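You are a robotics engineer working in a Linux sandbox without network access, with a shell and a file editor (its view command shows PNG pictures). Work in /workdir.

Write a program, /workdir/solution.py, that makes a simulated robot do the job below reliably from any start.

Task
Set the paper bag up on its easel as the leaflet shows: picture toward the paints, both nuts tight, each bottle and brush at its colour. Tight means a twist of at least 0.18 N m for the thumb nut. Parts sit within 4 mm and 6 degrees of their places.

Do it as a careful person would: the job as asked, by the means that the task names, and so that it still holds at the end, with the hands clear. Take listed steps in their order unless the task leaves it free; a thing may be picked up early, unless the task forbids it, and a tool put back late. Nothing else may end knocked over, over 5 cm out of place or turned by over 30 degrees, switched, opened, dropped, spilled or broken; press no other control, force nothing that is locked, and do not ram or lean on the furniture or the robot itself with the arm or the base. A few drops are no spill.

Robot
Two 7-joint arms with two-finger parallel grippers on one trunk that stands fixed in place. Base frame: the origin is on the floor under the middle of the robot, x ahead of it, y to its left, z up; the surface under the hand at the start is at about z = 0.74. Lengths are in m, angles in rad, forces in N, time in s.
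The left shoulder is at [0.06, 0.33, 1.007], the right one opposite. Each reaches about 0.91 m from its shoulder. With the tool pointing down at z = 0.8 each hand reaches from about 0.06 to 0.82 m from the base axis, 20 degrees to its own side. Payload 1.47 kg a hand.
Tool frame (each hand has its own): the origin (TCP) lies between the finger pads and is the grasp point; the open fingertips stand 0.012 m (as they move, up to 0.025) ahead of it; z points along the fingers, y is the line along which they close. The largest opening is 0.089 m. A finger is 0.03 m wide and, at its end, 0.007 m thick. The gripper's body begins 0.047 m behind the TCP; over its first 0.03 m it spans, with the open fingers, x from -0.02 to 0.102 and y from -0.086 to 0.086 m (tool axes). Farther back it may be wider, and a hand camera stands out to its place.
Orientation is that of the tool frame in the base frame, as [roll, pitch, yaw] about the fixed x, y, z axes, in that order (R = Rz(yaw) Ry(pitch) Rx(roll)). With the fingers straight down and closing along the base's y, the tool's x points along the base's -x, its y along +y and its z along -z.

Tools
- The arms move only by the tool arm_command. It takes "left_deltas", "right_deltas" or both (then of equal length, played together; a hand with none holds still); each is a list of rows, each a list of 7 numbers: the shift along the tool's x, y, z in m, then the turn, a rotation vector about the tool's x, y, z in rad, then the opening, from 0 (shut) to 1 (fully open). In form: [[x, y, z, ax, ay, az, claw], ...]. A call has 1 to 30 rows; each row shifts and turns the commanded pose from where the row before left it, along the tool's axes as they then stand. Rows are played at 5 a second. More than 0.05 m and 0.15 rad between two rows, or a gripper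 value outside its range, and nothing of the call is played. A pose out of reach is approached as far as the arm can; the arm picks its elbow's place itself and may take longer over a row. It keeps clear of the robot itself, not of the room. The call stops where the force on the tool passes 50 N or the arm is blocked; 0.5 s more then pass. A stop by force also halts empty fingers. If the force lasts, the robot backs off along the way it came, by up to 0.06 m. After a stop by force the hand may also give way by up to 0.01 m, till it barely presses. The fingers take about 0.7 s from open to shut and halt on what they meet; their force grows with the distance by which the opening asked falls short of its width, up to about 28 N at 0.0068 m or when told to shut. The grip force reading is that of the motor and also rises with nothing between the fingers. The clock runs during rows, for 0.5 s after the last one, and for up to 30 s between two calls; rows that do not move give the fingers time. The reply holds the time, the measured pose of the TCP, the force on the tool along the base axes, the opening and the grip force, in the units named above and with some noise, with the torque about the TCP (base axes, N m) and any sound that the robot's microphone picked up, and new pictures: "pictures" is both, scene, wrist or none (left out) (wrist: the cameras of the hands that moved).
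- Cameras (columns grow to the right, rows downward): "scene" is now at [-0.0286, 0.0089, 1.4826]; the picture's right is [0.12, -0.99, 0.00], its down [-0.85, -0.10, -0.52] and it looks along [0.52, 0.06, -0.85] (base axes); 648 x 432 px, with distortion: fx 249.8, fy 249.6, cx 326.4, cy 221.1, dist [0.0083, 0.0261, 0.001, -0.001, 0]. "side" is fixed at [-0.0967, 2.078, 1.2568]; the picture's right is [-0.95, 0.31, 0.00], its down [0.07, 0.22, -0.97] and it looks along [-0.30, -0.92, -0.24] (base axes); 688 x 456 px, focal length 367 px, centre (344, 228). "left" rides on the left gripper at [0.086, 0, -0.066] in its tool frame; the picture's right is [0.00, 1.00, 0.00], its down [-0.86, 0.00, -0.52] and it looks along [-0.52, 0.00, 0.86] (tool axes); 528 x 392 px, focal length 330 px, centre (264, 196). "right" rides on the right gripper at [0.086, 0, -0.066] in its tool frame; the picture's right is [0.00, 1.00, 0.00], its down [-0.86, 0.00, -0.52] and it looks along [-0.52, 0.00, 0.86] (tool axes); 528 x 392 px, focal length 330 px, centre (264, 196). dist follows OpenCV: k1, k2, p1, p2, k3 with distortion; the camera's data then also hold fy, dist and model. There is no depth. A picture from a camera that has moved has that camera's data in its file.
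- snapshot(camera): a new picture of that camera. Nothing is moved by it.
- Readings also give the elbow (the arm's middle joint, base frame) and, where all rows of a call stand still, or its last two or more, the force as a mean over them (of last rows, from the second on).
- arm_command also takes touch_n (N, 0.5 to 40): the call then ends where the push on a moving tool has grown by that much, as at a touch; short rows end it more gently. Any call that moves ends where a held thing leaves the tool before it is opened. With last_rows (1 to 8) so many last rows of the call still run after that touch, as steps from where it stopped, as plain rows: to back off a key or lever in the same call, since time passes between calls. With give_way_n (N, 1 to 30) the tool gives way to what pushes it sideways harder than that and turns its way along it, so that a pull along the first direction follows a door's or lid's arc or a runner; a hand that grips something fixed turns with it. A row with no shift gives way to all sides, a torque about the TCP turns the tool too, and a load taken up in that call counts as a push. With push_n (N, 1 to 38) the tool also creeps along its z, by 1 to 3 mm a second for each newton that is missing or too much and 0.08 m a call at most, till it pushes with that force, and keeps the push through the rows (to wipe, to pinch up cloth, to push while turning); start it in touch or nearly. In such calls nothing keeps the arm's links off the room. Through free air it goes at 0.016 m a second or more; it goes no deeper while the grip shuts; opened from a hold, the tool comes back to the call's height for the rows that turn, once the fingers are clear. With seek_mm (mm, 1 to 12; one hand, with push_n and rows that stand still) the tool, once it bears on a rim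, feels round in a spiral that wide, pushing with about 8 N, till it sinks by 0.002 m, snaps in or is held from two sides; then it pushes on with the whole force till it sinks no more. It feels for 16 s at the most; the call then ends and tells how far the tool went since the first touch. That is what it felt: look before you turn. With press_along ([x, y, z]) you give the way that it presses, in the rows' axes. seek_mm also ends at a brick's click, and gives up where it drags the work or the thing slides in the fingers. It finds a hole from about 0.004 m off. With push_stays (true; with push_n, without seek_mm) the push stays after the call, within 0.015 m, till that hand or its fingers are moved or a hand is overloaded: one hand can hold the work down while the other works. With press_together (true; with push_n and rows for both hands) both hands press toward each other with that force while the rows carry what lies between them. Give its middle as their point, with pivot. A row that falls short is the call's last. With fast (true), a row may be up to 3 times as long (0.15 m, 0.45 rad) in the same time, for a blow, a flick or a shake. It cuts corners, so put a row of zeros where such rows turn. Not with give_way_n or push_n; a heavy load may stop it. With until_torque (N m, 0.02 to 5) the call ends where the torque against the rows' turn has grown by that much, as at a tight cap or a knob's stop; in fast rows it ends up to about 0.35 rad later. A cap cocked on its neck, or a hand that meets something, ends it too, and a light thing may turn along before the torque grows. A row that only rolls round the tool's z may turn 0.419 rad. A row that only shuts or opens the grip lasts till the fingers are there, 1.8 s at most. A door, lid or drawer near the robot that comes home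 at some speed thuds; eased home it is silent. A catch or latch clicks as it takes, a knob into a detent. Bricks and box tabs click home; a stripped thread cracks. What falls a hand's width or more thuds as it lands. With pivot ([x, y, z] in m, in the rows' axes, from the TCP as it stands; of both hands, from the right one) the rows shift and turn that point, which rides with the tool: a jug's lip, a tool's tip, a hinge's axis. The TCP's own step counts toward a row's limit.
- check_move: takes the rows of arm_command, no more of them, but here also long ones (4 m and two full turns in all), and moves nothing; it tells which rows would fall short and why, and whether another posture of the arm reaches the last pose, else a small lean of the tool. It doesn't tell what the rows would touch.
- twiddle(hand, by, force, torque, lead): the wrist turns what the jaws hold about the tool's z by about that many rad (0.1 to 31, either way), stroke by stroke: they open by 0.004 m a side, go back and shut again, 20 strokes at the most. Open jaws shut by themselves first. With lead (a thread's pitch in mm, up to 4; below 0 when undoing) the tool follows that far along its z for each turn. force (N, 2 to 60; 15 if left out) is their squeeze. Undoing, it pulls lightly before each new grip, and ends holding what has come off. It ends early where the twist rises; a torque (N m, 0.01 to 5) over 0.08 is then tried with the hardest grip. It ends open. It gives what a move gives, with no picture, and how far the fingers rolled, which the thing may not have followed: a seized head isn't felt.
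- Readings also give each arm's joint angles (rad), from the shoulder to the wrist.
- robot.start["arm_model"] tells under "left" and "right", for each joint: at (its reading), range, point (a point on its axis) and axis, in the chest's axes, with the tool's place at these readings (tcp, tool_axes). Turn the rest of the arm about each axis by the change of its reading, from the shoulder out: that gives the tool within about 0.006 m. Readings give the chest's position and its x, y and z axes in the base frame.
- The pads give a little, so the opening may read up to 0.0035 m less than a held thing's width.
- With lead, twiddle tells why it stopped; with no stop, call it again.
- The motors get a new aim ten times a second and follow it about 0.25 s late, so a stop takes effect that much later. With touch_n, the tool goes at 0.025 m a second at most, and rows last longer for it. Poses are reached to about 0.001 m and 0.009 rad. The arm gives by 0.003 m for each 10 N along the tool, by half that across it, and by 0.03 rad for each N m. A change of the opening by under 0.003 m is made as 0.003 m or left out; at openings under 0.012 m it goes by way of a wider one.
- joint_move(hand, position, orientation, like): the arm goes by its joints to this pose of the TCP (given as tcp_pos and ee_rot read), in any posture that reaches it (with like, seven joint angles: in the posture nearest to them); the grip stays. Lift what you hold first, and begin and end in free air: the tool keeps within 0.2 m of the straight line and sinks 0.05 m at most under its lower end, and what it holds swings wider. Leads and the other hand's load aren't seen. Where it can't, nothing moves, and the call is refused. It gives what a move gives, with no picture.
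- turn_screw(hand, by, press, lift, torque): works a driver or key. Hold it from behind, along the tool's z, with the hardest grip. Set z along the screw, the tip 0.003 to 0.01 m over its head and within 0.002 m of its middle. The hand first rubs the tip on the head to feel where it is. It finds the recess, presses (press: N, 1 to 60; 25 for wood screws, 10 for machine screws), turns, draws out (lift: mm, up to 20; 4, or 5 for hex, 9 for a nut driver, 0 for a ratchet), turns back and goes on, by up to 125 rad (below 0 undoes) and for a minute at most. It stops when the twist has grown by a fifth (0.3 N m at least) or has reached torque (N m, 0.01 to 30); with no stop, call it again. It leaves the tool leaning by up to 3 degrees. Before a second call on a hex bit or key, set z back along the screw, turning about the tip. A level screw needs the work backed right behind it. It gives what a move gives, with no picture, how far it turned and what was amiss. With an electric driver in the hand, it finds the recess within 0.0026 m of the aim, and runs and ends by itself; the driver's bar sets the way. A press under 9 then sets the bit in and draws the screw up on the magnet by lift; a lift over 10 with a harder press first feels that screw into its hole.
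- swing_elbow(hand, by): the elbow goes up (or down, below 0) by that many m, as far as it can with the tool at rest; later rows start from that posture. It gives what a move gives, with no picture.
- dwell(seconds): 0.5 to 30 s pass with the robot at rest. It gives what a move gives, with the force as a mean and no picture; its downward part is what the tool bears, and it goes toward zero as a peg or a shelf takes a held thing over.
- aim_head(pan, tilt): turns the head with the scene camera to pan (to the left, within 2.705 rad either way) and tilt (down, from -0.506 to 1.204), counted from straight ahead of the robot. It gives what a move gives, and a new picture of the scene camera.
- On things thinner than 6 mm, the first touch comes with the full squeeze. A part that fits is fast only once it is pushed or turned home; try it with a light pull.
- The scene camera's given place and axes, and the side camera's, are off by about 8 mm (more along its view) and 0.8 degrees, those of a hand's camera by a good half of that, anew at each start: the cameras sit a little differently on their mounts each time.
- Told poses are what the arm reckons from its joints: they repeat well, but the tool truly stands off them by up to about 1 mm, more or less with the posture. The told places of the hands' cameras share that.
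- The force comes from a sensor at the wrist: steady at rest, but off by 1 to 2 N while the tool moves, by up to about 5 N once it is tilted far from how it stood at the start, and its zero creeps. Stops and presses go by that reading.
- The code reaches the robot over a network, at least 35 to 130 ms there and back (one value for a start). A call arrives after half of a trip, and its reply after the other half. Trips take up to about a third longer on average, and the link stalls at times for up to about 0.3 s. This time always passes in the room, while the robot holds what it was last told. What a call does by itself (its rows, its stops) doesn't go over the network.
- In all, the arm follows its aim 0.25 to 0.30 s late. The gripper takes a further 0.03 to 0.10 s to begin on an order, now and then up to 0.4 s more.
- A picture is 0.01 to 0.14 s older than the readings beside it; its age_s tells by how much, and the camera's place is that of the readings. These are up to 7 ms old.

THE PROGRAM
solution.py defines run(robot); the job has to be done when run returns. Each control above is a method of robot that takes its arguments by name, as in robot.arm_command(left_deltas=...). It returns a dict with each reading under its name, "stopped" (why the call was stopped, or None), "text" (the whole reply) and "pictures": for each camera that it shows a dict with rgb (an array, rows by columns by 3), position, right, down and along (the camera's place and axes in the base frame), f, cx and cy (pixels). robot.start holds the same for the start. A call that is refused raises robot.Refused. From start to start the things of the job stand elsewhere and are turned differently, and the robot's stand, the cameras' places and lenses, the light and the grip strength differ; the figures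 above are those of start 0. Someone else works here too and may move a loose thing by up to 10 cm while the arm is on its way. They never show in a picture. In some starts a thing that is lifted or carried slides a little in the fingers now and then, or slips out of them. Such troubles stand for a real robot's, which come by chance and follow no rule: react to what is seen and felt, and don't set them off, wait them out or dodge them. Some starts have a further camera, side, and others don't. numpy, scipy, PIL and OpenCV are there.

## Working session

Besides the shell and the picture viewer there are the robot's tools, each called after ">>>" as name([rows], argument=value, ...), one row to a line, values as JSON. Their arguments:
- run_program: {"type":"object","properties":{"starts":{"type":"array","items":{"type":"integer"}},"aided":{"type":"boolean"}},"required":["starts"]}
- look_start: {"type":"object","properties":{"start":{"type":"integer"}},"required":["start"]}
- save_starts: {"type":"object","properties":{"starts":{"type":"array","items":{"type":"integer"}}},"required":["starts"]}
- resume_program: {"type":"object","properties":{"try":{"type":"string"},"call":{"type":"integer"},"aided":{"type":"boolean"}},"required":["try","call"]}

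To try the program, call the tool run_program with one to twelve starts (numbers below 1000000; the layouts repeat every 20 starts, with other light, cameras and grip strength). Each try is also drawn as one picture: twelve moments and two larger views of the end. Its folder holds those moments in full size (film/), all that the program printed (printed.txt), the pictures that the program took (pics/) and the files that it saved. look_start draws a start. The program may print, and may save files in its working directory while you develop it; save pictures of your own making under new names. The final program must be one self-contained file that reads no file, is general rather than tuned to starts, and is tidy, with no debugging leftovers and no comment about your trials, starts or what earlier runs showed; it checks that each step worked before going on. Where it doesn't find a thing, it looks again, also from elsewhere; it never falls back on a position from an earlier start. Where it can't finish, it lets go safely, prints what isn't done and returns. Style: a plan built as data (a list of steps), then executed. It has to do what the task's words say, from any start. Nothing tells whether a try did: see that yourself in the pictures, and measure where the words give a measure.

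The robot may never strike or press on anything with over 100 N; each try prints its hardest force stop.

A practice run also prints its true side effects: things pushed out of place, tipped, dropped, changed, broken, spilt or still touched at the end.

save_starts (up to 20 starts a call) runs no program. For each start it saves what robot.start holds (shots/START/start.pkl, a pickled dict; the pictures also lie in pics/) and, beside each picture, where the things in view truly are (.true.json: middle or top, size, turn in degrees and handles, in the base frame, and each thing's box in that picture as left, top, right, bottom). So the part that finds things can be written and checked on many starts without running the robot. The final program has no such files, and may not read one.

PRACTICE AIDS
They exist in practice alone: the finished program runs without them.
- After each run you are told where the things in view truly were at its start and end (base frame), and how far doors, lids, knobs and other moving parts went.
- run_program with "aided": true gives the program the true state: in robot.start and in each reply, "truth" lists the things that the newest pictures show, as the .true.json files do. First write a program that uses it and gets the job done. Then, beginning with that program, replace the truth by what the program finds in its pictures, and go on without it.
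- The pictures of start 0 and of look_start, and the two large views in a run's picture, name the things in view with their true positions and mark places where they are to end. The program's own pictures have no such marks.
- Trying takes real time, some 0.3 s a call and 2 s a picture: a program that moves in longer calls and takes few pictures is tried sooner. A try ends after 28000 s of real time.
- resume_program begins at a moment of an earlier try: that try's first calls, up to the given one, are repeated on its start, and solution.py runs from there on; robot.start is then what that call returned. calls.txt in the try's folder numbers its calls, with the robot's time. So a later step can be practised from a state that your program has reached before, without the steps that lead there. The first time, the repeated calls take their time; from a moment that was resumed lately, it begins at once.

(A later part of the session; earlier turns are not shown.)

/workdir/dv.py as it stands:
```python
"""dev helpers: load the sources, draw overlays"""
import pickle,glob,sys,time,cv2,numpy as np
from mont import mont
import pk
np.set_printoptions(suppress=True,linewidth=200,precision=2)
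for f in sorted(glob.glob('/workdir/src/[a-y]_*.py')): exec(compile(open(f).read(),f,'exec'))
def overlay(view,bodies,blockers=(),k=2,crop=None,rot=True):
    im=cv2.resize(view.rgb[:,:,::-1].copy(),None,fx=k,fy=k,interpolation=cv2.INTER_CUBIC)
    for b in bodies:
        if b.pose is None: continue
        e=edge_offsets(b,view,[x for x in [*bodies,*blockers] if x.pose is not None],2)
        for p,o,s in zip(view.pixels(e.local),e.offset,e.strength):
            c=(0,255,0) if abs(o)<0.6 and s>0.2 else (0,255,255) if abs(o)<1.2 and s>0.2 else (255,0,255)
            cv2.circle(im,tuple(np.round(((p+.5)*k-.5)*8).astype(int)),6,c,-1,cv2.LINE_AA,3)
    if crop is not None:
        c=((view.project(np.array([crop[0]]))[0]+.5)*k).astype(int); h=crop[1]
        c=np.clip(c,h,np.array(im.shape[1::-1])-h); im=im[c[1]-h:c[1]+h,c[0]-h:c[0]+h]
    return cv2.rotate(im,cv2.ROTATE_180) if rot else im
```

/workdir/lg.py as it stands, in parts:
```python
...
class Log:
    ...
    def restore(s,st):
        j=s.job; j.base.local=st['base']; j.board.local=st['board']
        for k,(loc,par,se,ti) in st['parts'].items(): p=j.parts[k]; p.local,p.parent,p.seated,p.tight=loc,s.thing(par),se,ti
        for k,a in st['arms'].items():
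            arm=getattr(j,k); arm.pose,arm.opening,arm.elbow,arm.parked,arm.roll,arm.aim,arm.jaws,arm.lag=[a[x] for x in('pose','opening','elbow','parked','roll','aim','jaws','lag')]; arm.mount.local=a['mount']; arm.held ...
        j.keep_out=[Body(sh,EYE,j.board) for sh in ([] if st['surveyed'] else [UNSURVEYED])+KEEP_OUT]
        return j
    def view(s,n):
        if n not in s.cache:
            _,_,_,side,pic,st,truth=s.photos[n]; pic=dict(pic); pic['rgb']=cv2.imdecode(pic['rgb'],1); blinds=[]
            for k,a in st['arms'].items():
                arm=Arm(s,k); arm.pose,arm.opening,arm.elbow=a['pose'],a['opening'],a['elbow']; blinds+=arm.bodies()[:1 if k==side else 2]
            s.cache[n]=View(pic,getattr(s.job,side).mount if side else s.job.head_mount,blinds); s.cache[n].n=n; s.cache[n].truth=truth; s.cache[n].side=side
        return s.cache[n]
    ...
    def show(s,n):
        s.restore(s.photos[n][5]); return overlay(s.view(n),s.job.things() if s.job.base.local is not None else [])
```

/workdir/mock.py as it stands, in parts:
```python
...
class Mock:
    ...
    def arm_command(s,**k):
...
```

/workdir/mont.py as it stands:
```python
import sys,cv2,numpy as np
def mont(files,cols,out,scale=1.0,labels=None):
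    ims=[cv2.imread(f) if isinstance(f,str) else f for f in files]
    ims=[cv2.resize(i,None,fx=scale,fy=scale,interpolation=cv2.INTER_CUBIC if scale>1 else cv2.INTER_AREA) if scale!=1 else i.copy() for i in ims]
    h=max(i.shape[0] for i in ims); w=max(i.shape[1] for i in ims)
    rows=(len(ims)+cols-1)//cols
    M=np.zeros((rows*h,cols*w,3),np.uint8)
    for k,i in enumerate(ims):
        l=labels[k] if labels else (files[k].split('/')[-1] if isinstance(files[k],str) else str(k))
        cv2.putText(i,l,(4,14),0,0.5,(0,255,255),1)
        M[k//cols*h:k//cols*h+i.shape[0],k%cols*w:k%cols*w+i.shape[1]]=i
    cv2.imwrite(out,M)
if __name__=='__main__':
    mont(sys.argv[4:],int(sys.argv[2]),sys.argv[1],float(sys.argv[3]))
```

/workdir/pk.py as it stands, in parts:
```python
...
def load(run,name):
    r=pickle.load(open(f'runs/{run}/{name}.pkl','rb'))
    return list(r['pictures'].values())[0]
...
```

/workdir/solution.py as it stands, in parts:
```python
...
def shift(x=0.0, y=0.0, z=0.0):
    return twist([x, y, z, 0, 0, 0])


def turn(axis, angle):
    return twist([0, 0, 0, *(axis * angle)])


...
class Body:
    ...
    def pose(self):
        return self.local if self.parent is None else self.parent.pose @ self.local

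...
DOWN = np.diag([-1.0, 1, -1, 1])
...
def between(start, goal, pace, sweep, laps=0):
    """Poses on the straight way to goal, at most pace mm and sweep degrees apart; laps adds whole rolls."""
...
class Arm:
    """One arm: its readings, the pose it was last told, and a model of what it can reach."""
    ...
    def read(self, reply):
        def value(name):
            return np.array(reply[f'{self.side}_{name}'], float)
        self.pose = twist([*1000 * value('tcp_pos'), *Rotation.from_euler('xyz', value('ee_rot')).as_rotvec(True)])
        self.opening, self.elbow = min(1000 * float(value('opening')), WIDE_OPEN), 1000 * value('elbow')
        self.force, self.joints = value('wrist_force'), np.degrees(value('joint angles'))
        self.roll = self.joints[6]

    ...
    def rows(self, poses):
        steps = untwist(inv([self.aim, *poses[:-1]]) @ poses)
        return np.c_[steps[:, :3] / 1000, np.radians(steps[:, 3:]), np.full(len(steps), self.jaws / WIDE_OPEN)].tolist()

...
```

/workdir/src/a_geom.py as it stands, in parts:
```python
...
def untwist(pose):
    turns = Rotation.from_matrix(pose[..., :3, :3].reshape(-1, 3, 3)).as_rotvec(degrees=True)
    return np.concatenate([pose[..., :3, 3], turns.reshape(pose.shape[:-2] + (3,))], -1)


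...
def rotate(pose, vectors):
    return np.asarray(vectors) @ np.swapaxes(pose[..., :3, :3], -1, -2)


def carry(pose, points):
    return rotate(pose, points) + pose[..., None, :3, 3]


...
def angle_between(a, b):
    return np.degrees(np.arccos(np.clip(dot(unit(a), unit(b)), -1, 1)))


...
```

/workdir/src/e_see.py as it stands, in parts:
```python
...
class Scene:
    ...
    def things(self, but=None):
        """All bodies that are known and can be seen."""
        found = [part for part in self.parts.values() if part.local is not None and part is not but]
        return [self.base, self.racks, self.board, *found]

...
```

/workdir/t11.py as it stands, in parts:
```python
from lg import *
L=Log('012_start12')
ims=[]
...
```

```bash
cd /workdir && cat > dev/x_ctrl.py <<'E'

import pickle
def run(robot):
    log=[]
    for side,pos,yaw in (('left',(480,200,1060),90),('right',(620,-200,1060),-30)):
        arm=Arm(robot,side)
        if side=='right': arm.read(log[-1][3]); 
        def go(poses,tag,**k):
            rep=robot.arm_command(**{side+'_deltas':arm.rows(np.array(poses))},**k); arm.read(rep); arm.aim=poses[-1]
            log.append((side,tag,arm.aim.copy(),{a:b for a,b in rep.items() if a not in('pictures','truth')},arm.pose.copy()))
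        def dwell(t):
            rep=robot.dwell(seconds=t); arm.read(rep); log.append((side,f'dwell {t}',arm.aim.copy(),{a:b for a,b in rep.items() if a not in('pictures','truth')},arm.pose.copy()))
        goal=shift(*pos)@turn(Z,yaw)@DOWN
        go(between(arm.aim,goal,30,8),'travel')
        for t in (0.5,0.5,1,2): dwell(t)
        for k in range(5): go([shift(z=-2)@arm.aim],'down2')
        dwell(1)
        for name,ax in (('x',X),('y',Y),('z',Z)):
            for d in (0.3,0.3,0.3,0.3,0.3,-0.3,-0.3,-0.3,-0.3,-0.3,-0.3,1,1,-1,-1,-1,2,-2):
                go([shift(*ax*d)@arm.aim],f'{name} {d}')
            dwell(1)
        for name,ax in (('rx',X),('ry',Y)):
            for d in (0.1,0.1,0.1,0.1,0.1,0.1,-0.1,-0.1,-0.1,-0.1,-0.1,-0.1,-0.1,-0.1,0.5,-0.5):
                go([arm.aim@turn(ax,d)],f'{name} {d}')
        for k in range(3):
            go(between(arm.aim,shift(z=-10)@arm.aim,2,5),'down10'); dwell(1)
        for k in range(3):
            go(between(arm.aim,shift(z=-5)@arm.aim,1,5),'down5 touch',touch_n=3)
        go(between(arm.aim,shift(z=6)@arm.aim,3,5),'up6'); dwell(1)
        go(between(arm.aim,shift(z=-6)@arm.aim,3,5),'down6'); dwell(1)
        go(between(arm.aim,shift(0,arm.sign*200,80)@arm.aim,30,5),'away')
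    pickle.dump(log,open('ctrl.pkl','wb'))
E
cat src/[a-d]_*.py dev/x_ctrl.py > solution.py
```

```text
(no output)
```

>>> run_program(starts=[12], aided=true)

```text
start 12: the program ran to its end; ended at 224 s after 228 calls; force stops 0; side effects: none; picture: runs/013_start12/film.png
truly, at the start (base frame, m): grooved upright middle [0.443, 0.371, 0.859], turned -90.0 degrees; grooved upright middle [0.443, 0.281, 0.859], turned -90.0 degrees; half painted gift bag middle [0.55, 0.326, 0.86], turned -90.0 degrees; slotted bar middle [0.353, 0.326, 0.754], turned -90.0 degrees; barn red craft bottle middle [0.404, -0.254, 0.799], turned -122.0 degrees; pine craft bottle middle [0.407, -0.14, 0.799], turned 61.0 degrees; black mop brush middle [0.548, -0.269, 0.828], turned -90.0 degrees; blue mop brush middle [0.548, -0.189, 0.828], turned -90.0 degrees; thumb nut middle [0.298, -0.117, 0.756], turned 68.0 degrees; thumb nut middle [0.3, -0.305, 0.756], turned 106.0 degrees; easel base middle [0.478, 0.046, 0.764], turned -90.0 degrees; easel work board middle [0.458, 0.046, 0.755], turned -90.0 degrees; bag easel leaflet middle [0.824, -0.047, 0.873], turned -102.0 degrees
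truly, at the end (base frame, m): grooved upright middle [0.443, 0.371, 0.859], turned -90.0 degrees; grooved upright middle [0.443, 0.281, 0.859], turned -90.0 degrees; half painted gift bag middle [0.55, 0.326, 0.86], turned -90.0 degrees; slotted bar middle [0.353, 0.326, 0.754], turned -90.0 degrees; barn red craft bottle middle [0.404, -0.254, 0.799], turned -122.0 degrees; pine craft bottle middle [0.407, -0.14, 0.799], turned 61.0 degrees; black mop brush middle [0.548, -0.269, 0.828], turned -90.0 degrees; blue mop brush middle [0.548, -0.189, 0.828], turned -90.0 degrees; thumb nut middle [0.298, -0.117, 0.756], turned 68.0 degrees; thumb nut middle [0.3, -0.305, 0.756], turned 106.0 degrees; painted t-shirt middle [0.627, 0.623, 0.772], its own corners (two of the hem, then the upper outer ends) [[0.623, 0.702, 0.741], [0.631, 0.63, 0.741], [0.529, 0.574, 0.741], [0.704, 0.678, 0.741]], the middle of its top edge [0.605, 0.539, 0.745], 20% lying open
```

```bash
cd /workdir && cat > t12.py <<'E'
from dv import *
log=pickle.load(open('runs/013_start12/ctrl.pkl','rb'))
prev=None
for side,tag,aim,rep,pose in log:
    if side!=sys.argv[1]: continue
    e=untwist(pose@inv(shift(*aim[:3,3]))) ; ep=pose[:3,3]-aim[:3,3]; er=untwist(pose@inv(aim))[3:]
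    foot=(carry(pose,[0,0,180])-carry(aim,[0,0,180]))[0]
    j=np.degrees(rep[side+'_joint angles'])
    print(f'{tag:12s}',ep,er,'foot',foot, '' if prev is None else (j-prev)); prev=j
E
python t12.py left | cut -c1-170 | sed -n '1,52p;69,84p;100,115p'
```

```text
travel       [ 0.6  0.4 -1. ] [0.11 0.09 0.1 ] foot [ 0.31  0.76 -1.  ] 
dwell 0.5    [-0.2  0.5 -0.7] [ 0.    0.03 -0.13] foot [-0.31  0.5  -0.7 ] [ 0.   -0.11  0.11  0.06  0.    0.   -0.11]
dwell 0.5    [-0.2  0.5 -0.7] [ 0.    0.03 -0.13] foot [-0.31  0.5  -0.7 ] [0. 0. 0. 0. 0. 0. 0.]
dwell 1      [-0.2  0.5 -0.7] [ 0.    0.03 -0.13] foot [-0.31  0.5  -0.7 ] [0. 0. 0. 0. 0. 0. 0.]
dwell 2      [-0.2  0.5 -0.7] [ 0.    0.03 -0.13] foot [-0.31  0.5  -0.7 ] [0. 0. 0. 0. 0. 0. 0.]
down2        [-0.1  0.5 -0.7] [ 0.    0.03 -0.13] foot [-0.21  0.5  -0.7 ] [ 0.    0.    0.    0.34  0.   -0.29  0.  ]
down2        [-0.1  0.1 -1. ] [ 0.    0.09 -0.13] foot [-0.39  0.1  -1.  ] [-0.11  0.    0.    0.4   0.   -0.4   0.  ]
down2        [ 0.1  0.2 -0.1] [ 0.    0.09 -0.13] foot [-0.19  0.2  -0.1 ] [ 0.    0.    0.    0.17  0.   -0.23  0.  ]
down2        [-0.2  0.1 -0.6] [ 0.    0.09 -0.13] foot [-0.49  0.1  -0.6 ] [ 0.    0.    0.    0.29  0.   -0.4   0.  ]
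down2        [-0.1  0.2 -0.7] [ 0.    0.03 -0.13] foot [-0.21  0.2  -0.7 ] [ 0.    0.    0.    0.4  -0.06 -0.29  0.  ]
dwell 1      [-0.1  0.2 -0.7] [ 0.    0.03 -0.13] foot [-0.21  0.2  -0.7 ] [0. 0. 0. 0. 0. 0. 0.]
x 0.3        [-0.4  0.2 -0.7] [ 0.    0.03 -0.13] foot [-0.51  0.2  -0.7 ] [0. 0. 0. 0. 0. 0. 0.]
x 0.3        [ 0.4  0.4 -0.5] [ 0.    0.03 -0.13] foot [ 0.29  0.4  -0.5 ] [-0.06  0.17 -0.11 -0.17  0.06  0.   -0.11]
x 0.3        [ 0.1  0.3 -0.5] [ 0.    0.03 -0.13] foot [-0.01  0.3  -0.5 ] [0. 0. 0. 0. 0. 0. 0.]
x 0.3        [-0.2  0.3 -0.5] [ 0.    0.03 -0.13] foot [-0.31  0.3  -0.5 ] [0. 0. 0. 0. 0. 0. 0.]
x 0.3        [-0.5  0.3 -0.5] [ 0.    0.03 -0.13] foot [-0.61  0.3  -0.5 ] [0. 0. 0. 0. 0. 0. 0.]
x -0.3       [-0.2  0.3 -0.5] [ 0.    0.03 -0.13] foot [-0.31  0.3  -0.5 ] [0. 0. 0. 0. 0. 0. 0.]
x -0.3       [ 0.1  0.3 -0.5] [ 0.    0.03 -0.13] foot [-0.01  0.3  -0.5 ] [0. 0. 0. 0. 0. 0. 0.]
x -0.3       [ 0.4  0.3 -0.5] [ 0.    0.03 -0.13] foot [ 0.29  0.3  -0.5 ] [0. 0. 0. 0. 0. 0. 0.]
x -0.3       [ 0.7  0.3 -0.5] [ 0.    0.03 -0.13] foot [ 0.59  0.3  -0.5 ] [0. 0. 0. 0. 0. 0. 0.]
x -0.3       [-0.4  0.2 -0.7] [ 0.    0.03 -0.13] foot [-0.51  0.2  -0.7 ] [ 0.   -0.17  0.11  0.17 -0.06  0.    0.11]
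x -0.3       [ 0.   0.2 -0.7] [ 0.    0.03 -0.13] foot [-0.11  0.2  -0.7 ] [0. 0. 0. 0. 0. 0. 0.]
x 1          [ 0.3  0.5 -0.6] [ 0.    0.03 -0.13] foot [ 0.19  0.5  -0.6 ] [ 0.    0.17 -0.11 -0.17  0.06  0.   -0.11]
x 1          [ 0.2  0.5 -0.6] [ 0.    0.03 -0.13] foot [ 0.09  0.5  -0.6 ] [ 0.    0.23  0.   -0.23  0.11  0.   -0.17]
x -1         [ 0.   0.1 -0.7] [ 0.    0.03 -0.13] foot [-0.11  0.1  -0.7 ] [ 0.   -0.23  0.11  0.23 -0.11  0.    0.17]
x -1         [ 0.   0.  -0.8] [ 0.    0.03 -0.13] foot [-0.11  0.   -0.8 ] [ 0.   -0.17  0.06  0.17  0.    0.    0.11]
x -1         [ 0.3 -0.1 -0.5] [ 0.    0.03 -0.13] foot [ 0.19 -0.1  -0.5 ] [ 0.   -0.23  0.    0.23 -0.06  0.    0.11]
x 2          [ 0.   0.3 -0.8] [ 0.    0.09 -0.13] foot [-0.29  0.3  -0.8 ] [ 0.    0.4  -0.06 -0.4   0.06  0.   -0.23]
x -2         [ 0.2  0.  -0.7] [ 0.    0.03 -0.13] foot [ 0.09  0.   -0.7 ] [ 0.   -0.4   0.17  0.4  -0.06  0.    0.23]
dwell 1      [ 0.2  0.  -0.8] [ 0.    0.03 -0.13] foot [ 0.09  0.   -0.8 ] [0. 0. 0. 0. 0. 0. 0.]
y 0.3        [ 0.2 -0.3 -0.8] [ 0.    0.03 -0.13] foot [ 0.09 -0.3  -0.8 ] [0. 0. 0. 0. 0. 0. 0.]
y 0.3        [ 0.2 -0.6 -0.8] [ 0.    0.03 -0.13] foot [ 0.09 -0.6  -0.8 ] [0. 0. 0. 0. 0. 0. 0.]
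y 0.3        [ 0.   0.4 -0.6] [ 0.    0.03 -0.13] foot [-0.11  0.4  -0.6 ] [-0.11 -0.06 -0.11  0.11 -0.11  0.   -0.11]
y 0.3        [ 0.  -0.  -0.5] [ 0.    0.03 -0.13] foot [-0.11  0.   -0.5 ] [0. 0. 0. 0. 0. 0. 0.]
y 0.3        [ 0.  -0.3 -0.6] [ 0.    0.03 -0.13] foot [-0.11 -0.3  -0.6 ] [0. 0. 0. 0. 0. 0. 0.]
y -0.3       [ 0.  -0.  -0.5] [ 0.    0.03 -0.13] foot [-0.11  0.   -0.5 ] [0. 0. 0. 0. 0. 0. 0.]
y -0.3       [ 0.   0.3 -0.5] [ 0.    0.03 -0.13] foot [-0.11  0.3  -0.5 ] [0. 0. 0. 0. 0. 0. 0.]
y -0.3       [ 0.   0.6 -0.5] [ 0.    0.03 -0.13] foot [-0.11  0.6  -0.5 ] [0. 0. 0. 0. 0. 0. 0.]
y -0.3       [ 0.3 -0.2 -0.6] [ 0.    0.03 -0.13] foot [ 0.19 -0.2  -0.6 ] [ 0.11  0.06  0.11 -0.11  0.11  0.    0.11]
y -0.3       [ 0.3  0.2 -0.7] [ 0.    0.03 -0.13] foot [ 0.19  0.2  -0.7 ] [0. 0. 0. 0. 0. 0. 0.]
y -0.3       [ 0.3  0.5 -0.6] [ 0.    0.03 -0.13] foot [ 0.19  0.5  -0.6 ] [0. 0. 0. 0. 0. 0. 0.]
y 1          [ 0.   0.2 -0.5] [ 0.    0.03 -0.13] foot [-0.11  0.2  -0.5 ] [-0.11 -0.06 -0.11  0.11 -0.11  0.   -0.11]
y 1          [-0.2  0.3 -0.8] [ 0.    0.03 -0.13] foot [-0.31  0.3  -0.8 ] [ 0.   -0.11  0.    0.    0.    0.    0.  ]
y -1         [-0.1  0.2 -0.5] [ 0.    0.03 -0.13] foot [-0.21  0.2  -0.5 ] [0.   0.11 0.11 0.   0.   0.   0.11]
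y -1         [ 0.   0.3 -0.5] [ 0.    0.03 -0.13] foot [-0.11  0.3  -0.5 ] [ 0.    0.06  0.   -0.11  0.11  0.    0.  ]
y -1         [-0.1  0.  -0.6] [ 0.    0.03 -0.13] foot [-0.21  0.   -0.6 ] [ 0.11  0.11  0.11 -0.11  0.    0.    0.06]
y 2          [ 0.1  0.1 -0.5] [ 0.    0.03 -0.13] foot [-0.01  0.1  -0.5 ] [-0.11 -0.17 -0.11  0.23  0.    0.   -0.17]
y -2         [ 0.   0.1 -0.7] [ 0.    0.03 -0.13] foot [-0.11  0.1  -0.7 ] [ 0.11  0.17  0.11 -0.23  0.    0.    0.17]
dwell 1      [ 0.   0.2 -0.6] [ 0.    0.03 -0.13] foot [-0.11  0.2  -0.6 ] [-0.11  0.    0.    0.    0.06  0.    0.  ]
z 0.3        [ 0.   0.2 -0.9] [ 0.    0.03 -0.13] foot [-0.11  0.2  -0.9 ] [0. 0. 0. 0. 0. 0. 0.]
z 0.3        [ 0.1  0.1 -0.3] [ 0.    0.03 -0.13] foot [-0.01  0.1  -0.3 ] [ 0.    0.    0.   -0.11  0.    0.11  0.  ]
z 0.3        [ 0.1  0.1 -0.6] [ 0.    0.03 -0.13] foot [-0.01  0.1  -0.6 ] [0. 0. 0. 0. 0. 0. 0.]
rx 0.1       [ 0.   0.3 -0.4] [ 0.    0.13 -0.13] foot [-0.42  0.3  -0.4 ] [0. 0. 0. 0. 0. 0. 0.]
rx 0.1       [ 0.   0.2 -0.4] [ 0.    0.23 -0.13] foot [-0.73  0.2  -0.4 ] [0. 0. 0. 0. 0. 0. 0.]
rx 0.1       [-0.1  0.1 -0.4] [ 0.11 -0.19 -0.07] foot [ 0.5   0.46 -0.4 ] [ 0.   -0.52  0.17  0.46 -0.4  -0.63  0.29]
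rx 0.1       [-0.1  0.2 -0.3] [ 0.11 -0.09 -0.07] foot [ 0.19  0.56 -0.3 ] [0.   0.11 0.   0.   0.   0.11 0.  ]
rx 0.1       [-0.1  0.2 -0.4] [ 0.11  0.01 -0.07] foot [-0.12  0.56 -0.4 ] [0. 0. 0. 0. 0. 0. 0.]
rx 0.1       [-0.1  0.2 -0.4] [ 0.11  0.11 -0.07] foot [-0.44  0.56 -0.4 ] [0. 0. 0. 0. 0. 0. 0.]
rx -0.1      [-0.1  0.2 -0.4] [ 0.11  0.01 -0.07] foot [-0.12  0.56 -0.4 ] [0. 0. 0. 0. 0. 0. 0.]
rx -0.1      [-0.1  0.2 -0.3] [ 0.11 -0.09 -0.07] foot [ 0.19  0.56 -0.3 ] [0. 0. 0. 0. 0. 0. 0.]
rx -0.1      [-0.1  0.2 -0.3] [ 0.11 -0.19 -0.07] foot [ 0.5   0.56 -0.3 ] [0. 0. 0. 0. 0. 0. 0.]
rx -0.1      [-0.1  0.2 -0.3] [ 0.11 -0.29 -0.07] foot [ 0.82  0.56 -0.29] [0. 0. 0. 0. 0. 0. 0.]
rx -0.1      [ 0.1  0.3 -0.3] [ 0.    0.13 -0.07] foot [-0.32  0.3  -0.3 ] [ 0.    0.4  -0.11 -0.46  0.4   0.52 -0.29]
rx -0.1      [ 0.   0.2 -0.3] [ 0.    0.03 -0.07] foot [-0.11  0.2  -0.3 ] [0. 0. 0. 0. 0. 0. 0.]
rx -0.1      [ 0.   0.2 -0.3] [-0.   -0.07 -0.07] foot [ 0.21  0.2  -0.3 ] [0. 0. 0. 0. 0. 0. 0.]
rx -0.1      [ 0.   0.2 -0.3] [-0.   -0.17 -0.07] foot [ 0.52  0.2  -0.3 ] [0. 0. 0. 0. 0. 0. 0.]
rx 0.5       [-0.1  0.3 -0.3] [-0.   -0.14 -0.07] foot [ 0.32  0.3  -0.3 ] [ 0.   -0.4   0.11  0.46 -0.4  -0.52  0.29]
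rx -0.5      [ 0.   0.2 -0.3] [-0.   -0.17 -0.13] foot [ 0.52  0.2  -0.3 ] [ 0.    0.4  -0.11 -0.46  0.4   0.52 -0.29]
ry -0.5      [ 0.   0.1 -0.4] [-0.2  -0.18 -0.13] foot [ 0.55 -0.53 -0.4 ] [0. 0. 0. 0. 0. 0. 0.]
down10       [-0.2  0.2 -0. ] [-0.2  -0.18 -0.13] foot [ 0.35 -0.43 -0.  ] [-0.17  0.11  0.    1.49  0.   -1.6   0.  ]
dwell 1      [-0.2  0.2 -0. ] [-0.2  -0.18 -0.13] foot [ 0.35 -0.43 -0.  ] [0. 0. 0. 0. 0. 0. 0.]
down10       [-0.1  0.1 -1. ] [-0.2  -0.11 -0.13] foot [ 0.24 -0.53 -1.  ] [-0.11  0.11  0.    1.6   0.   -1.72 -0.06]
dwell 1      [-0.1 -0.  -0.7] [-0.2  -0.18 -0.13] foot [ 0.45 -0.63 -0.7 ] [0. 0. 0. 0. 0. 0. 0.]
down10       [ 0.1  0.1 -0.9] [-0.2  -0.11 -0.13] foot [ 0.44 -0.53 -0.9 ] [-0.23  0.29  0.    1.38  0.11 -1.72  0.  ]
dwell 1      [ 0.2 -0.  -0.7] [-0.2  -0.18 -0.13] foot [ 0.75 -0.63 -0.7 ] [0.11 0.   0.   0.   0.   0.   0.  ]
down5 touch  [-0.6 -0.  -0.3] [-0.2  -0.23 -0.18] foot [ 0.13 -0.63 -0.3 ] [-0.11  0.    0.11  0.8   0.   -0.8   0.  ]
down5 touch  [-0.4  0.4 -0.4] [-0.2  -0.11 -0.07] foot [-0.06 -0.23 -0.4 ] [-0.06  0.11 -0.11  0.69  0.   -0.69 -0.11]
down5 touch  [-0.   0.3 -1.1] [-0.2  -0.18 -0.07] foot [ 0.55 -0.33 -1.1 ] [-0.11  0.29  0.    0.69  0.11 -0.97 -0.11]
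up6          [-0.1  0.3 -0.4] [-0.2  -0.18 -0.07] foot [ 0.45 -0.33 -0.4 ] [ 0.   -0.29  0.11 -0.86  0.    1.09  0.11]
dwell 1      [-0.1  0.4 -0.7] [-0.2  -0.18 -0.07] foot [ 0.45 -0.23 -0.7 ] [0.   0.06 0.   0.   0.   0.   0.  ]
down6        [-0.3  0.5 -0.3] [-0.2  -0.18 -0.07] foot [ 0.25 -0.13 -0.3 ] [-0.11  0.11  0.    0.8   0.   -0.97 -0.11]
dwell 1      [-0.3  0.5 -0.3] [-0.2  -0.18 -0.07] foot [ 0.25 -0.13 -0.3 ] [0. 0. 0. 0. 0. 0. 0.]
away         [ 0.2 -0.2 -0.2] [-0.2  -0.18 -0.18] foot [ 0.75 -0.83 -0.2 ] [ -7.39  -6.07 -14.9   -9.8   -5.39  13.69 -21.77]
```

```bash
cd /workdir && cat > t13.py <<'E'
from lg import *
import collections,re
c=collections.Counter()
for r in ('012_start12','012_start0','012_start7','012_start18','012_start3'):
    L=Log(r)
    for n,e in L.calls.items():
        if e[4].get('stopped'): c[re.sub(r'\d+','N',e[4]['stopped'])]+=1
for k,v in c.items(): print(v,k)
L=Log('012_start7')
for n in (246,247,248,249,250):
    e=L.calls[n]; print(n,e[2],{k:(len(v) if isinstance(v,list) else v) for k,v in e[3].items()}); print('   ',e[4]['text'][:900].replace('\n',' | '))
E
python t13.py; sed -n 156,175p runs/012_start7/dbg.txt | cut -c1-200
```

```text
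27 stopped in row N (left hand): the force on the tool changed by as much as was asked; the commanded pose now lies on the row's line, as far along as the tool got
39 stopped in row N (right hand): the force on the tool changed by as much as was asked; the commanded pose now lies on the row's line, as far along as the tool got
246 snapshot {'camera': 'right'}
    taken
247 check_move {'right_deltas': 2}
    every row is in reach
248 arm_command {'right_deltas': 2}
    time: 391.4 | left_tcp_pos: [0.534, -0.021, 0.9372] | left_ee_rot: [2.993, 0.27, 1.562] | left_wrist_force: [-7.1, 4.0, -9.1] | left_ft_torque: [-0.36, -0.12, 0.29] | left_opening: 0.0296 | left_finger_force: 0.0 | left_joint angles: [-0.054, 0.314, 0.71, 1.916, -0.103, 0.709, 2.253] | left_elbow: [0.19, 0.3029, 1.273] | right_tcp_pos: [0.6364, -0.0943, 0.9196] | right_ee_rot: [3.121, -0.049, 2.081] | right_wrist_force: [7.2, -3.8, 8.3] | right_ft_torque: [1.01, 1.15, -0.37] | right_opening: 0.0107 | right_finger_force: 28.2 | right_joint angles: [0.134, 0.569, 0.319, 1.428, -0.131, 1.155, -1.625] | right_elbow: [0.256, -0.287, 1.2271] | right joints allow a turn about the tool's z of: [5.061, -1.571] | chest position: [-0.0001, 0.0, 1.007] | chest axes: [[1.0, 0.0, 0.0], [0.0, 1.0, 0.0], [0.0, 0.0, 1.0]] | head pan, tilt: [-0.12, 0.686]
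249 arm_command {'left_deltas': 1}
    time: 392.5 | left_tcp_pos: [0.5335, -0.0214, 0.9368] | left_ee_rot: [2.999, 0.274, 1.564] | left_wrist_force: [-8.0, 4.2, -8.8] | left_mean force: [-7.72, 4.19, -8.85] | left_ft_torque: [-0.35, -0.02, 0.35] | left_opening: 0.036 | left_finger_force: 0.0 | left_joint angles: [-0.056, 0.316, 0.712, 1.915, -0.096, 0.712, 2.25] | left_elbow: [0.191, 0.3029, 1.273] | right_tcp_pos: [0.637, -0.095, 0.9199] | right_ee_rot: [3.117, -0.047, 2.077] | right_wrist_force: [8.0, -4.1, 8.2] | right_mean force: [7.84, -4.05, 8.29] | right_ft_torque: [1.03, 1.04, -0.46] | right_opening: 0.0107 | right_finger_force: 27.4 | right_joint angles: [0.134, 0.569, 0.318, 1.429, -0.131, 1.15, -1.621] | right_elbow: [0.256, -0.287, 1.2271] | left joints allow a turn about the tool's z of: [5.934, -0.873] | chest position: [-0.0001, 0.0, 1.007] | chest axes: [[1.0, 0.0, 0.0], [0.0, 1.0, 0.0], [0.0, 0.0, 1.0]] | head pan, tilt: [-0.12, 0.686]
250 arm_command {'left_deltas': 1}
    time: 393.5 | left_tcp_pos: [0.533, -0.0214, 0.9369] | left_ee_rot: [2.997, 0.271, 1.564] | left_wrist_force: [-8.0, 4.5, -9.3] | left_mean force: [-7.93, 4.38, -9.25] | left_ft_torque: [-0.38, 0.07, 0.37] | left_opening: 0.042 | left_finger_force: 0.0 | left_joint angles: [-0.054, 0.314, 0.71, 1.915, -0.099, 0.712, 2.253] | left_elbow: [0.1901, 0.3029, 1.273] | right_tcp_pos: [0.6373, -0.0951, 0.9204] | right_ee_rot: [3.115, -0.049, 2.077] | right_wrist_force: [8.0, -4.3, 8.8] | right_mean force: [7.96, -4.27, 8.73] | right_ft_torque: [1.09, 1.02, -0.48] | right_opening: 0.0107 | right_finger_force: 28.1 | right_joint angles: [0.133, 0.567, 0.318, 1.429, -0.129, 1.15, -1.621] | right_elbow: [0.256, -0.287, 1.2271] | left joints allow a turn about the tool's z of: [5.934, -0.873] | chest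 position: [-0.0001, 0.0, 1.007] | chest axes: [[1.0, 0.0, 0.0], [0.0, 1.0, 0.0], [0.0, 0.0, 1.0]] | head pan, tilt: [-0.12, 0.686]
[ 377.9 #238]     gauge -> True black brush [60, 61] [-64.7 -11.9  55.6  19.3  -3.8  88.8] err [ 10.8 -20.1 -16. ] true tilt 12 yaw -3.0 sd [0.62 0.39 0.43 0.11 0.42 0.29] nudge [ 0.4  -0.08  0.43] cp
[ 377.9 #238]    measure_held -> unsure 0.83 off [ 43.13  29.65  45.56   9.89 -14.79  -0.42] hold [-43.02  -1.14 118.49 171.55  46.33  12.34] cpu 1.5
[ 381.2 #239]    !! lower_into the right hand has no clear way
[ 381.2 #239]   !! install the right hand has no clear way
[ 386.7 #242]  install black brush
[ 386.7 #242]   lower_into black brush right tilt 8 cam [-0.5  0.9  0.1] slack 87 roll -104 bend 64 final True at [-35. -55.  10.  -0.  -0.  90.]
[ 388.4 #246]     gauge -> True black brush [62, 63] [-43.7 -38.1  47.9   8.9  -1.5  89.7] err [  8.2 -14.1  -7.8] true tilt 5 yaw -3.0 sd [0.94 0.38 0.44 0.11 0.44 0.3 ] nudge [0.02 0.18 0.12] cpu 1.
[ 388.4 #246]    measure_held -> unsure 0.70 off [16.89  8.68 37.94  4.72 -6.66 -0.16] hold [ -22.86   -1.45  120.37 -173.06  -46.81   -1.54] cpu 1.7
[ 391.4 #248]    !! lower_into the right hand fell short of its aim
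[ 391.4 #248]   !! install the right hand fell short of its aim
[ 403.9 #258]  inspect 
[ 409.8 #262]   !! inspect the right hand fell short of its aim
[ 409.8 #262]  finish 
[ 409.8 #262]   lower_into black brush right tilt 1 cam [-0.5  0.9  0. ] slack 39 roll -123 bend 69 final False at [  70.14 -314.73    3.95    0.01   -0.     90.02]
[ 413.4 #265]     gauge -> True black brush [64] [  73.6 -316.6   39.5   -1.8   -0.6   90.1] err [  8.5 -15.8  -0.5] true tilt 14 yaw -2.0 sd [1.16 0.54 0.88 0.12 0.42 0.3 ] nudge [ 0.13 -0.    0.04] 
[ 413.4 #265]    measure_held -> unsure 0.93 off [-1.86 -3.41 35.51 -1.5   0.76  0.12] hold [-24.79  -0.39 119.38 173.39  46.95   2.61] cpu 0.7
[ 424.6 #269]    watch -> left tilt 72 cam [-0.3 -0.8  0.5] slack 23 roll 54 bend 24 cpu 0.4
[ 424.6 #271]     gauge -> True black brush [66, 67] [  71.  -312.6   53.8  -15.1    2.7   89.3] err [-2.3  1.9 11.7] true tilt 13 yaw -2.0 sd [0.63 0.51 0.57 0.15 0.25 0.29] nudge [ 0.11 -0.25  0.04]
[ 424.6 #271]    measure_held -> unsure 0.70 off [ 2.17 -0.84 49.86 -7.91 11.31 -0.27] hold [-19.94  -0.3  105.06 168.82  46.16  20.77] cpu 1.5
[ 424.6 #271]    !! lower_into the black brush has slid too far in the fingers
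```

```bash
cd /workdir && cat > t14.py <<'E'
from lg import *
W={'upright': 'upright', 'bag': 'gift bag', 'bar': 'slotted', 'nut': 'thumb nut', 'red bottle': 'red craft', 'green bottle': 'pine craft', 'black brush': 'black mop', 'blue brush': 'blue mop'}
def true_of(name,truth,mid):
    key=[w for k,w in W.items() if k in name][0] if name!='bar' else 'slotted'
    c=[t for t in truth or [] if key in t['name']]
    return min(c,key=lambda t:norm(np.array(t['centre'])*1000-mid)) if c else None
if __name__=='__main__':
  for r in sys.argv[1:]:
    L=Log(r); print('==',r); last=None
    for n,e in L.photos.items():
        j=L.restore(e[5])
        held=[a for a in j.arms if a.held]
        if not held: last=None; continue
        a=held[0]; p=a.held
        if e[3]!=a.side: continue
        if last is None or last[0]!=p.name: last=(p.name,p.local.copy()); print()
        pose=a.pose@last[1]; mid=carry(pose,p.shape.middle)[0]; t=true_of(p.name,e[6],mid)
        if t: print(f'  {n} {p.name}: true-picked in tool',rotate(inv(a.pose),np.array(t['centre'])*1000-mid).round(1),f"tilt {angle_between(pose[:3,2],Z):.1f}/{t['tilt']}",end=';')
    print()
E
python t14.py 012_start12 012_start0 012_start7 012_start18 012_start3 | sed 's/true-picked in tool//g' | cut -c1-420
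```

```text
== 012_start12

  17 right upright:  [-0.5  0.4  0. ] tilt 0.2/0;  18 right upright:  [-0.4 -0.4 -0.5] tilt 2.4/2;  20 right upright:  [-0.3  0.  -0.4] tilt 2.3/2;
  25 left upright:  [-0.4 -0.3 -0.5] tilt 0.2/1;  26 left upright:  [-0.4 -0.5 -0.8] tilt 1.1/1;  27 left upright:  [ 0.2  0.4 -0.5] tilt 2.0/2;  28 left upright:  [-0.   0.3 -0.3] tilt 3.4/4;  29 left upright:  [-0.5 -0.4 -0. ] tilt 0.3/0;
  37 red bottle:  [-0.8  0.2  0.7] tilt 0.2/0;  38 red bottle:  [-0.9 -0.2  0.1] tilt 0.8/1;
  41 green bottle:  [-0.5 -0.9 -0.2] tilt 0.2/0;  42 green bottle:  [-0.2 -0.4 -0.1] tilt 1.1/1;
  51 black brush:  [ 1.1  0.1 -0.6] tilt 0.2/0;  54 black brush:  [ 1.1  0.1 -0.6] tilt 0.2/0;  56 black brush:  [ 1.2  0.2 -0.1] tilt 1.2/1;
  60 blue brush:  [ 0.6  0.4 -0.7] tilt 0.3/1;  61 blue brush:  [ 0.8  0.2 -1.2] tilt 0.9/1;
== 012_start0

  17 right upright:  [-0.3  0.9 -0.6] tilt 0.2/0;  18 right upright:  [ 0.2  1.6 -0.6] tilt 2.1/2;  19 right upright:  [ 0.1  0.9 -0.2] tilt 3.9/4;  20 right upright:  [-0.6  1.1 -0.5] tilt 3.9/4;
  30 red bottle:  [-0.6 -1.   0.9] tilt 0.2/1;  31 red bottle:  [-0.8 -1.2  0.7] tilt 0.7/1;
  34 green bottle:  [-1.6 -0.2 -0.1] tilt 0.2/1;  35 green bottle:  [-2.  -0.1  0.1] tilt 1.1/1;
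  38 black brush:  [ 1.1 -0.3 -0.6] tilt 0.1/0;  39 black brush:  [ 0.9 -1.2 -0.3] tilt 0.8/1;
  42 blue brush:  [ 0.8 -0.9 -0.5] tilt 0.2/1;  45 blue brush:  [ 0.8 -0.9 -0.5] tilt 0.2/1;  47 blue brush:  [ 1.2 -0.5 -0.1] tilt 0.2/0;
== 012_start7

  17 right upright:  [-0.5  0.5  1. ] tilt 0.1/0;  20 right upright:  [-1.3  0.5  1.7] tilt 0.1/0;  22 right upright:  [-0.6  0.6  1.4] tilt 0.6/1;  24 right upright:  [-0.8  0.2  1.5] tilt 0.4/0;
  28 left upright:  [ 1.8  0.8 -0.7] tilt 0.1/1;  29 left upright:  [ 1.1  0.4 -1.3] tilt 0.5/0;
  32 bag:  [ 0.3 -1.1 -0.5] tilt 0.2/0;  34 bag:  [ 1.3 -0.1 -0.6] tilt 0.2/0;  36 bag:  [ 0.8  0.  -0.3] tilt 1.9/2;  38 bag:  [ 0.7 -0.7 -0.2] tilt 2.0/2;
  46 red bottle:  [-4.9 -0.5 15.9] tilt 0.2/3;  47 red bottle:  [-5.3  0.  15.8] tilt 3.3/0;  48 red bottle:  [-5.7 -0.3 16. ] tilt 3.7/1;
  52 green bottle:  [-2.3  0.1  0.7] tilt 0.2/1;  53 green bottle:  [-1.9  0.4  0.1] tilt 0.9/1;
  56 black brush:  [ 0.9 -0.3  0. ] tilt 0.1/0;  59 black brush:  [ 0.9 -0.3  0. ] tilt 0.1/0;  61 black brush:  [-0.7 -0.3 -0.1] tilt 15.6/12;  63 black brush:  [-0.4 -0.2  0.3] tilt 1.4/5;  64 black brush:  [-0.5  0.4  4.1] tilt 10.1/14;  67 black brush:  [-0.5  0.4  4.1] tilt 10.1/13;  68 black brush:  [-0.8 -0.4  4.5] tilt 3.8/0;  69 black brush:  [-1.   0.   4.6] tilt 5.2/9;  70 black brush:  [-1.9 -0.1  4.2] ti
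== 012_start18

  17 right upright:  [ 0.2  0.5 -0.1] tilt 0.2/0;  18 right upright:  [ 0.2  0.5 -0.6] tilt 2.3/2;  19 right upright:  [-0.4  0.2 -0.2] tilt 2.3/2;
  23 left upright:  [-0.7  0.2  0.6] tilt 0.2/0;  24 left upright:  [-1.   0.1 -0.3] tilt 0.6/1;
  27 bag:  [ 0.2 -0.1  0.6] tilt 0.1/1;  29 bag:  [ 0.2 -0.1  0.6] tilt 0.1/1;
== 012_start3

  17 right upright:  [-1.9 -0.2  0.5] tilt 0.0/0;  18 right upright:  [-1.  -1.1 -0.1] tilt 2.5/2;  20 right upright:  [-1.  -1.1 -0.1] tilt 2.5/2;  22 right upright:  [-1.4 -1.2  0.3] tilt 0.2/0;  24 right upright:  [-1.4 -0.7  0.8] tilt 0.2/0;
  29 left upright:  [ 1.3 -0.8  0. ] tilt 0.0/0;  30 left upright:  [ 0.5 -1.   0.3] tilt 1.5/1;  31 left upright:  [ 0.5 -0.8 -0.2] tilt 0.5/1;  32 left upright:  [ 1.2 -0.9  0.3] tilt 0.5/0;
  38 red bottle:  [-0.9 -0.4  1. ] tilt 0.4/0;  39 red bottle:  [-0.5 -0.1  0.1] tilt 0.8/1;
  42 green bottle:  [-0.4 -0.6 -0.1] tilt 0.2/0;  43 green bottle:  [-0.8 -0.2  0.2] tilt 0.8/1;
  46 black brush:  [1.7 0.4 0.1] tilt 0.2/0;  47 black brush:  [ 1.9 -0.3  0.7] tilt 4.8/5;  48 black brush:  [ 1.7  0.4 -0.1] tilt 1.9/2;  49 black brush:  [ 1.7 -0.5  1.9] tilt 5.0/5;  50 black brush:  [ 1.7 -0.6  2. ] tilt 9.8/10;  53 black brush:  [ 0.8 -0.1  2.1] tilt 9.8/10;  55 black brush:  [2.2 0.3 2. ] tilt 0.2/0;
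  60 blue brush:  [ 0.8 -0.3 -0.2] tilt 0.2/0;  61 blue brush:  [ 1.3  0.  -0.1] tilt 7.3/7;  62 blue brush:  [ 1.4  0.  -0.3] tilt 3.9/4;  63 blue brush:  [ 1.4  0.5 -0.4] tilt 5.7/6;  64 blue brush:  [ 0.7 -0.2 -0. ] tilt 1.8/2;  65 blue brush:  [ 1.2 -0.2 -0.2] tilt 1.8/2;
```

```bash
cd /workdir && cat > t11.py <<'E'
from lg import *
ims=[]
for r,n in (('012_start7',32),('012_start7',35),('012_start7',56),('012_start3',46)):
    L=Log(r)
    if n==35:
        j=L.restore(L.photos[32][5]); hold=j.parts['bag'].local; j=L.restore(L.photos[n][5]); j.parts['bag'].local=hold; ims.append(overlay(L.view(n),j.things()))
    else: ims.append(L.show(n))
cv2.imwrite('v/a.png',np.vstack([np.hstack(ims[:2]),np.hstack(ims[2:])]))
E
python t11.py | cut -c1-3000
```

```text
(no output)
```

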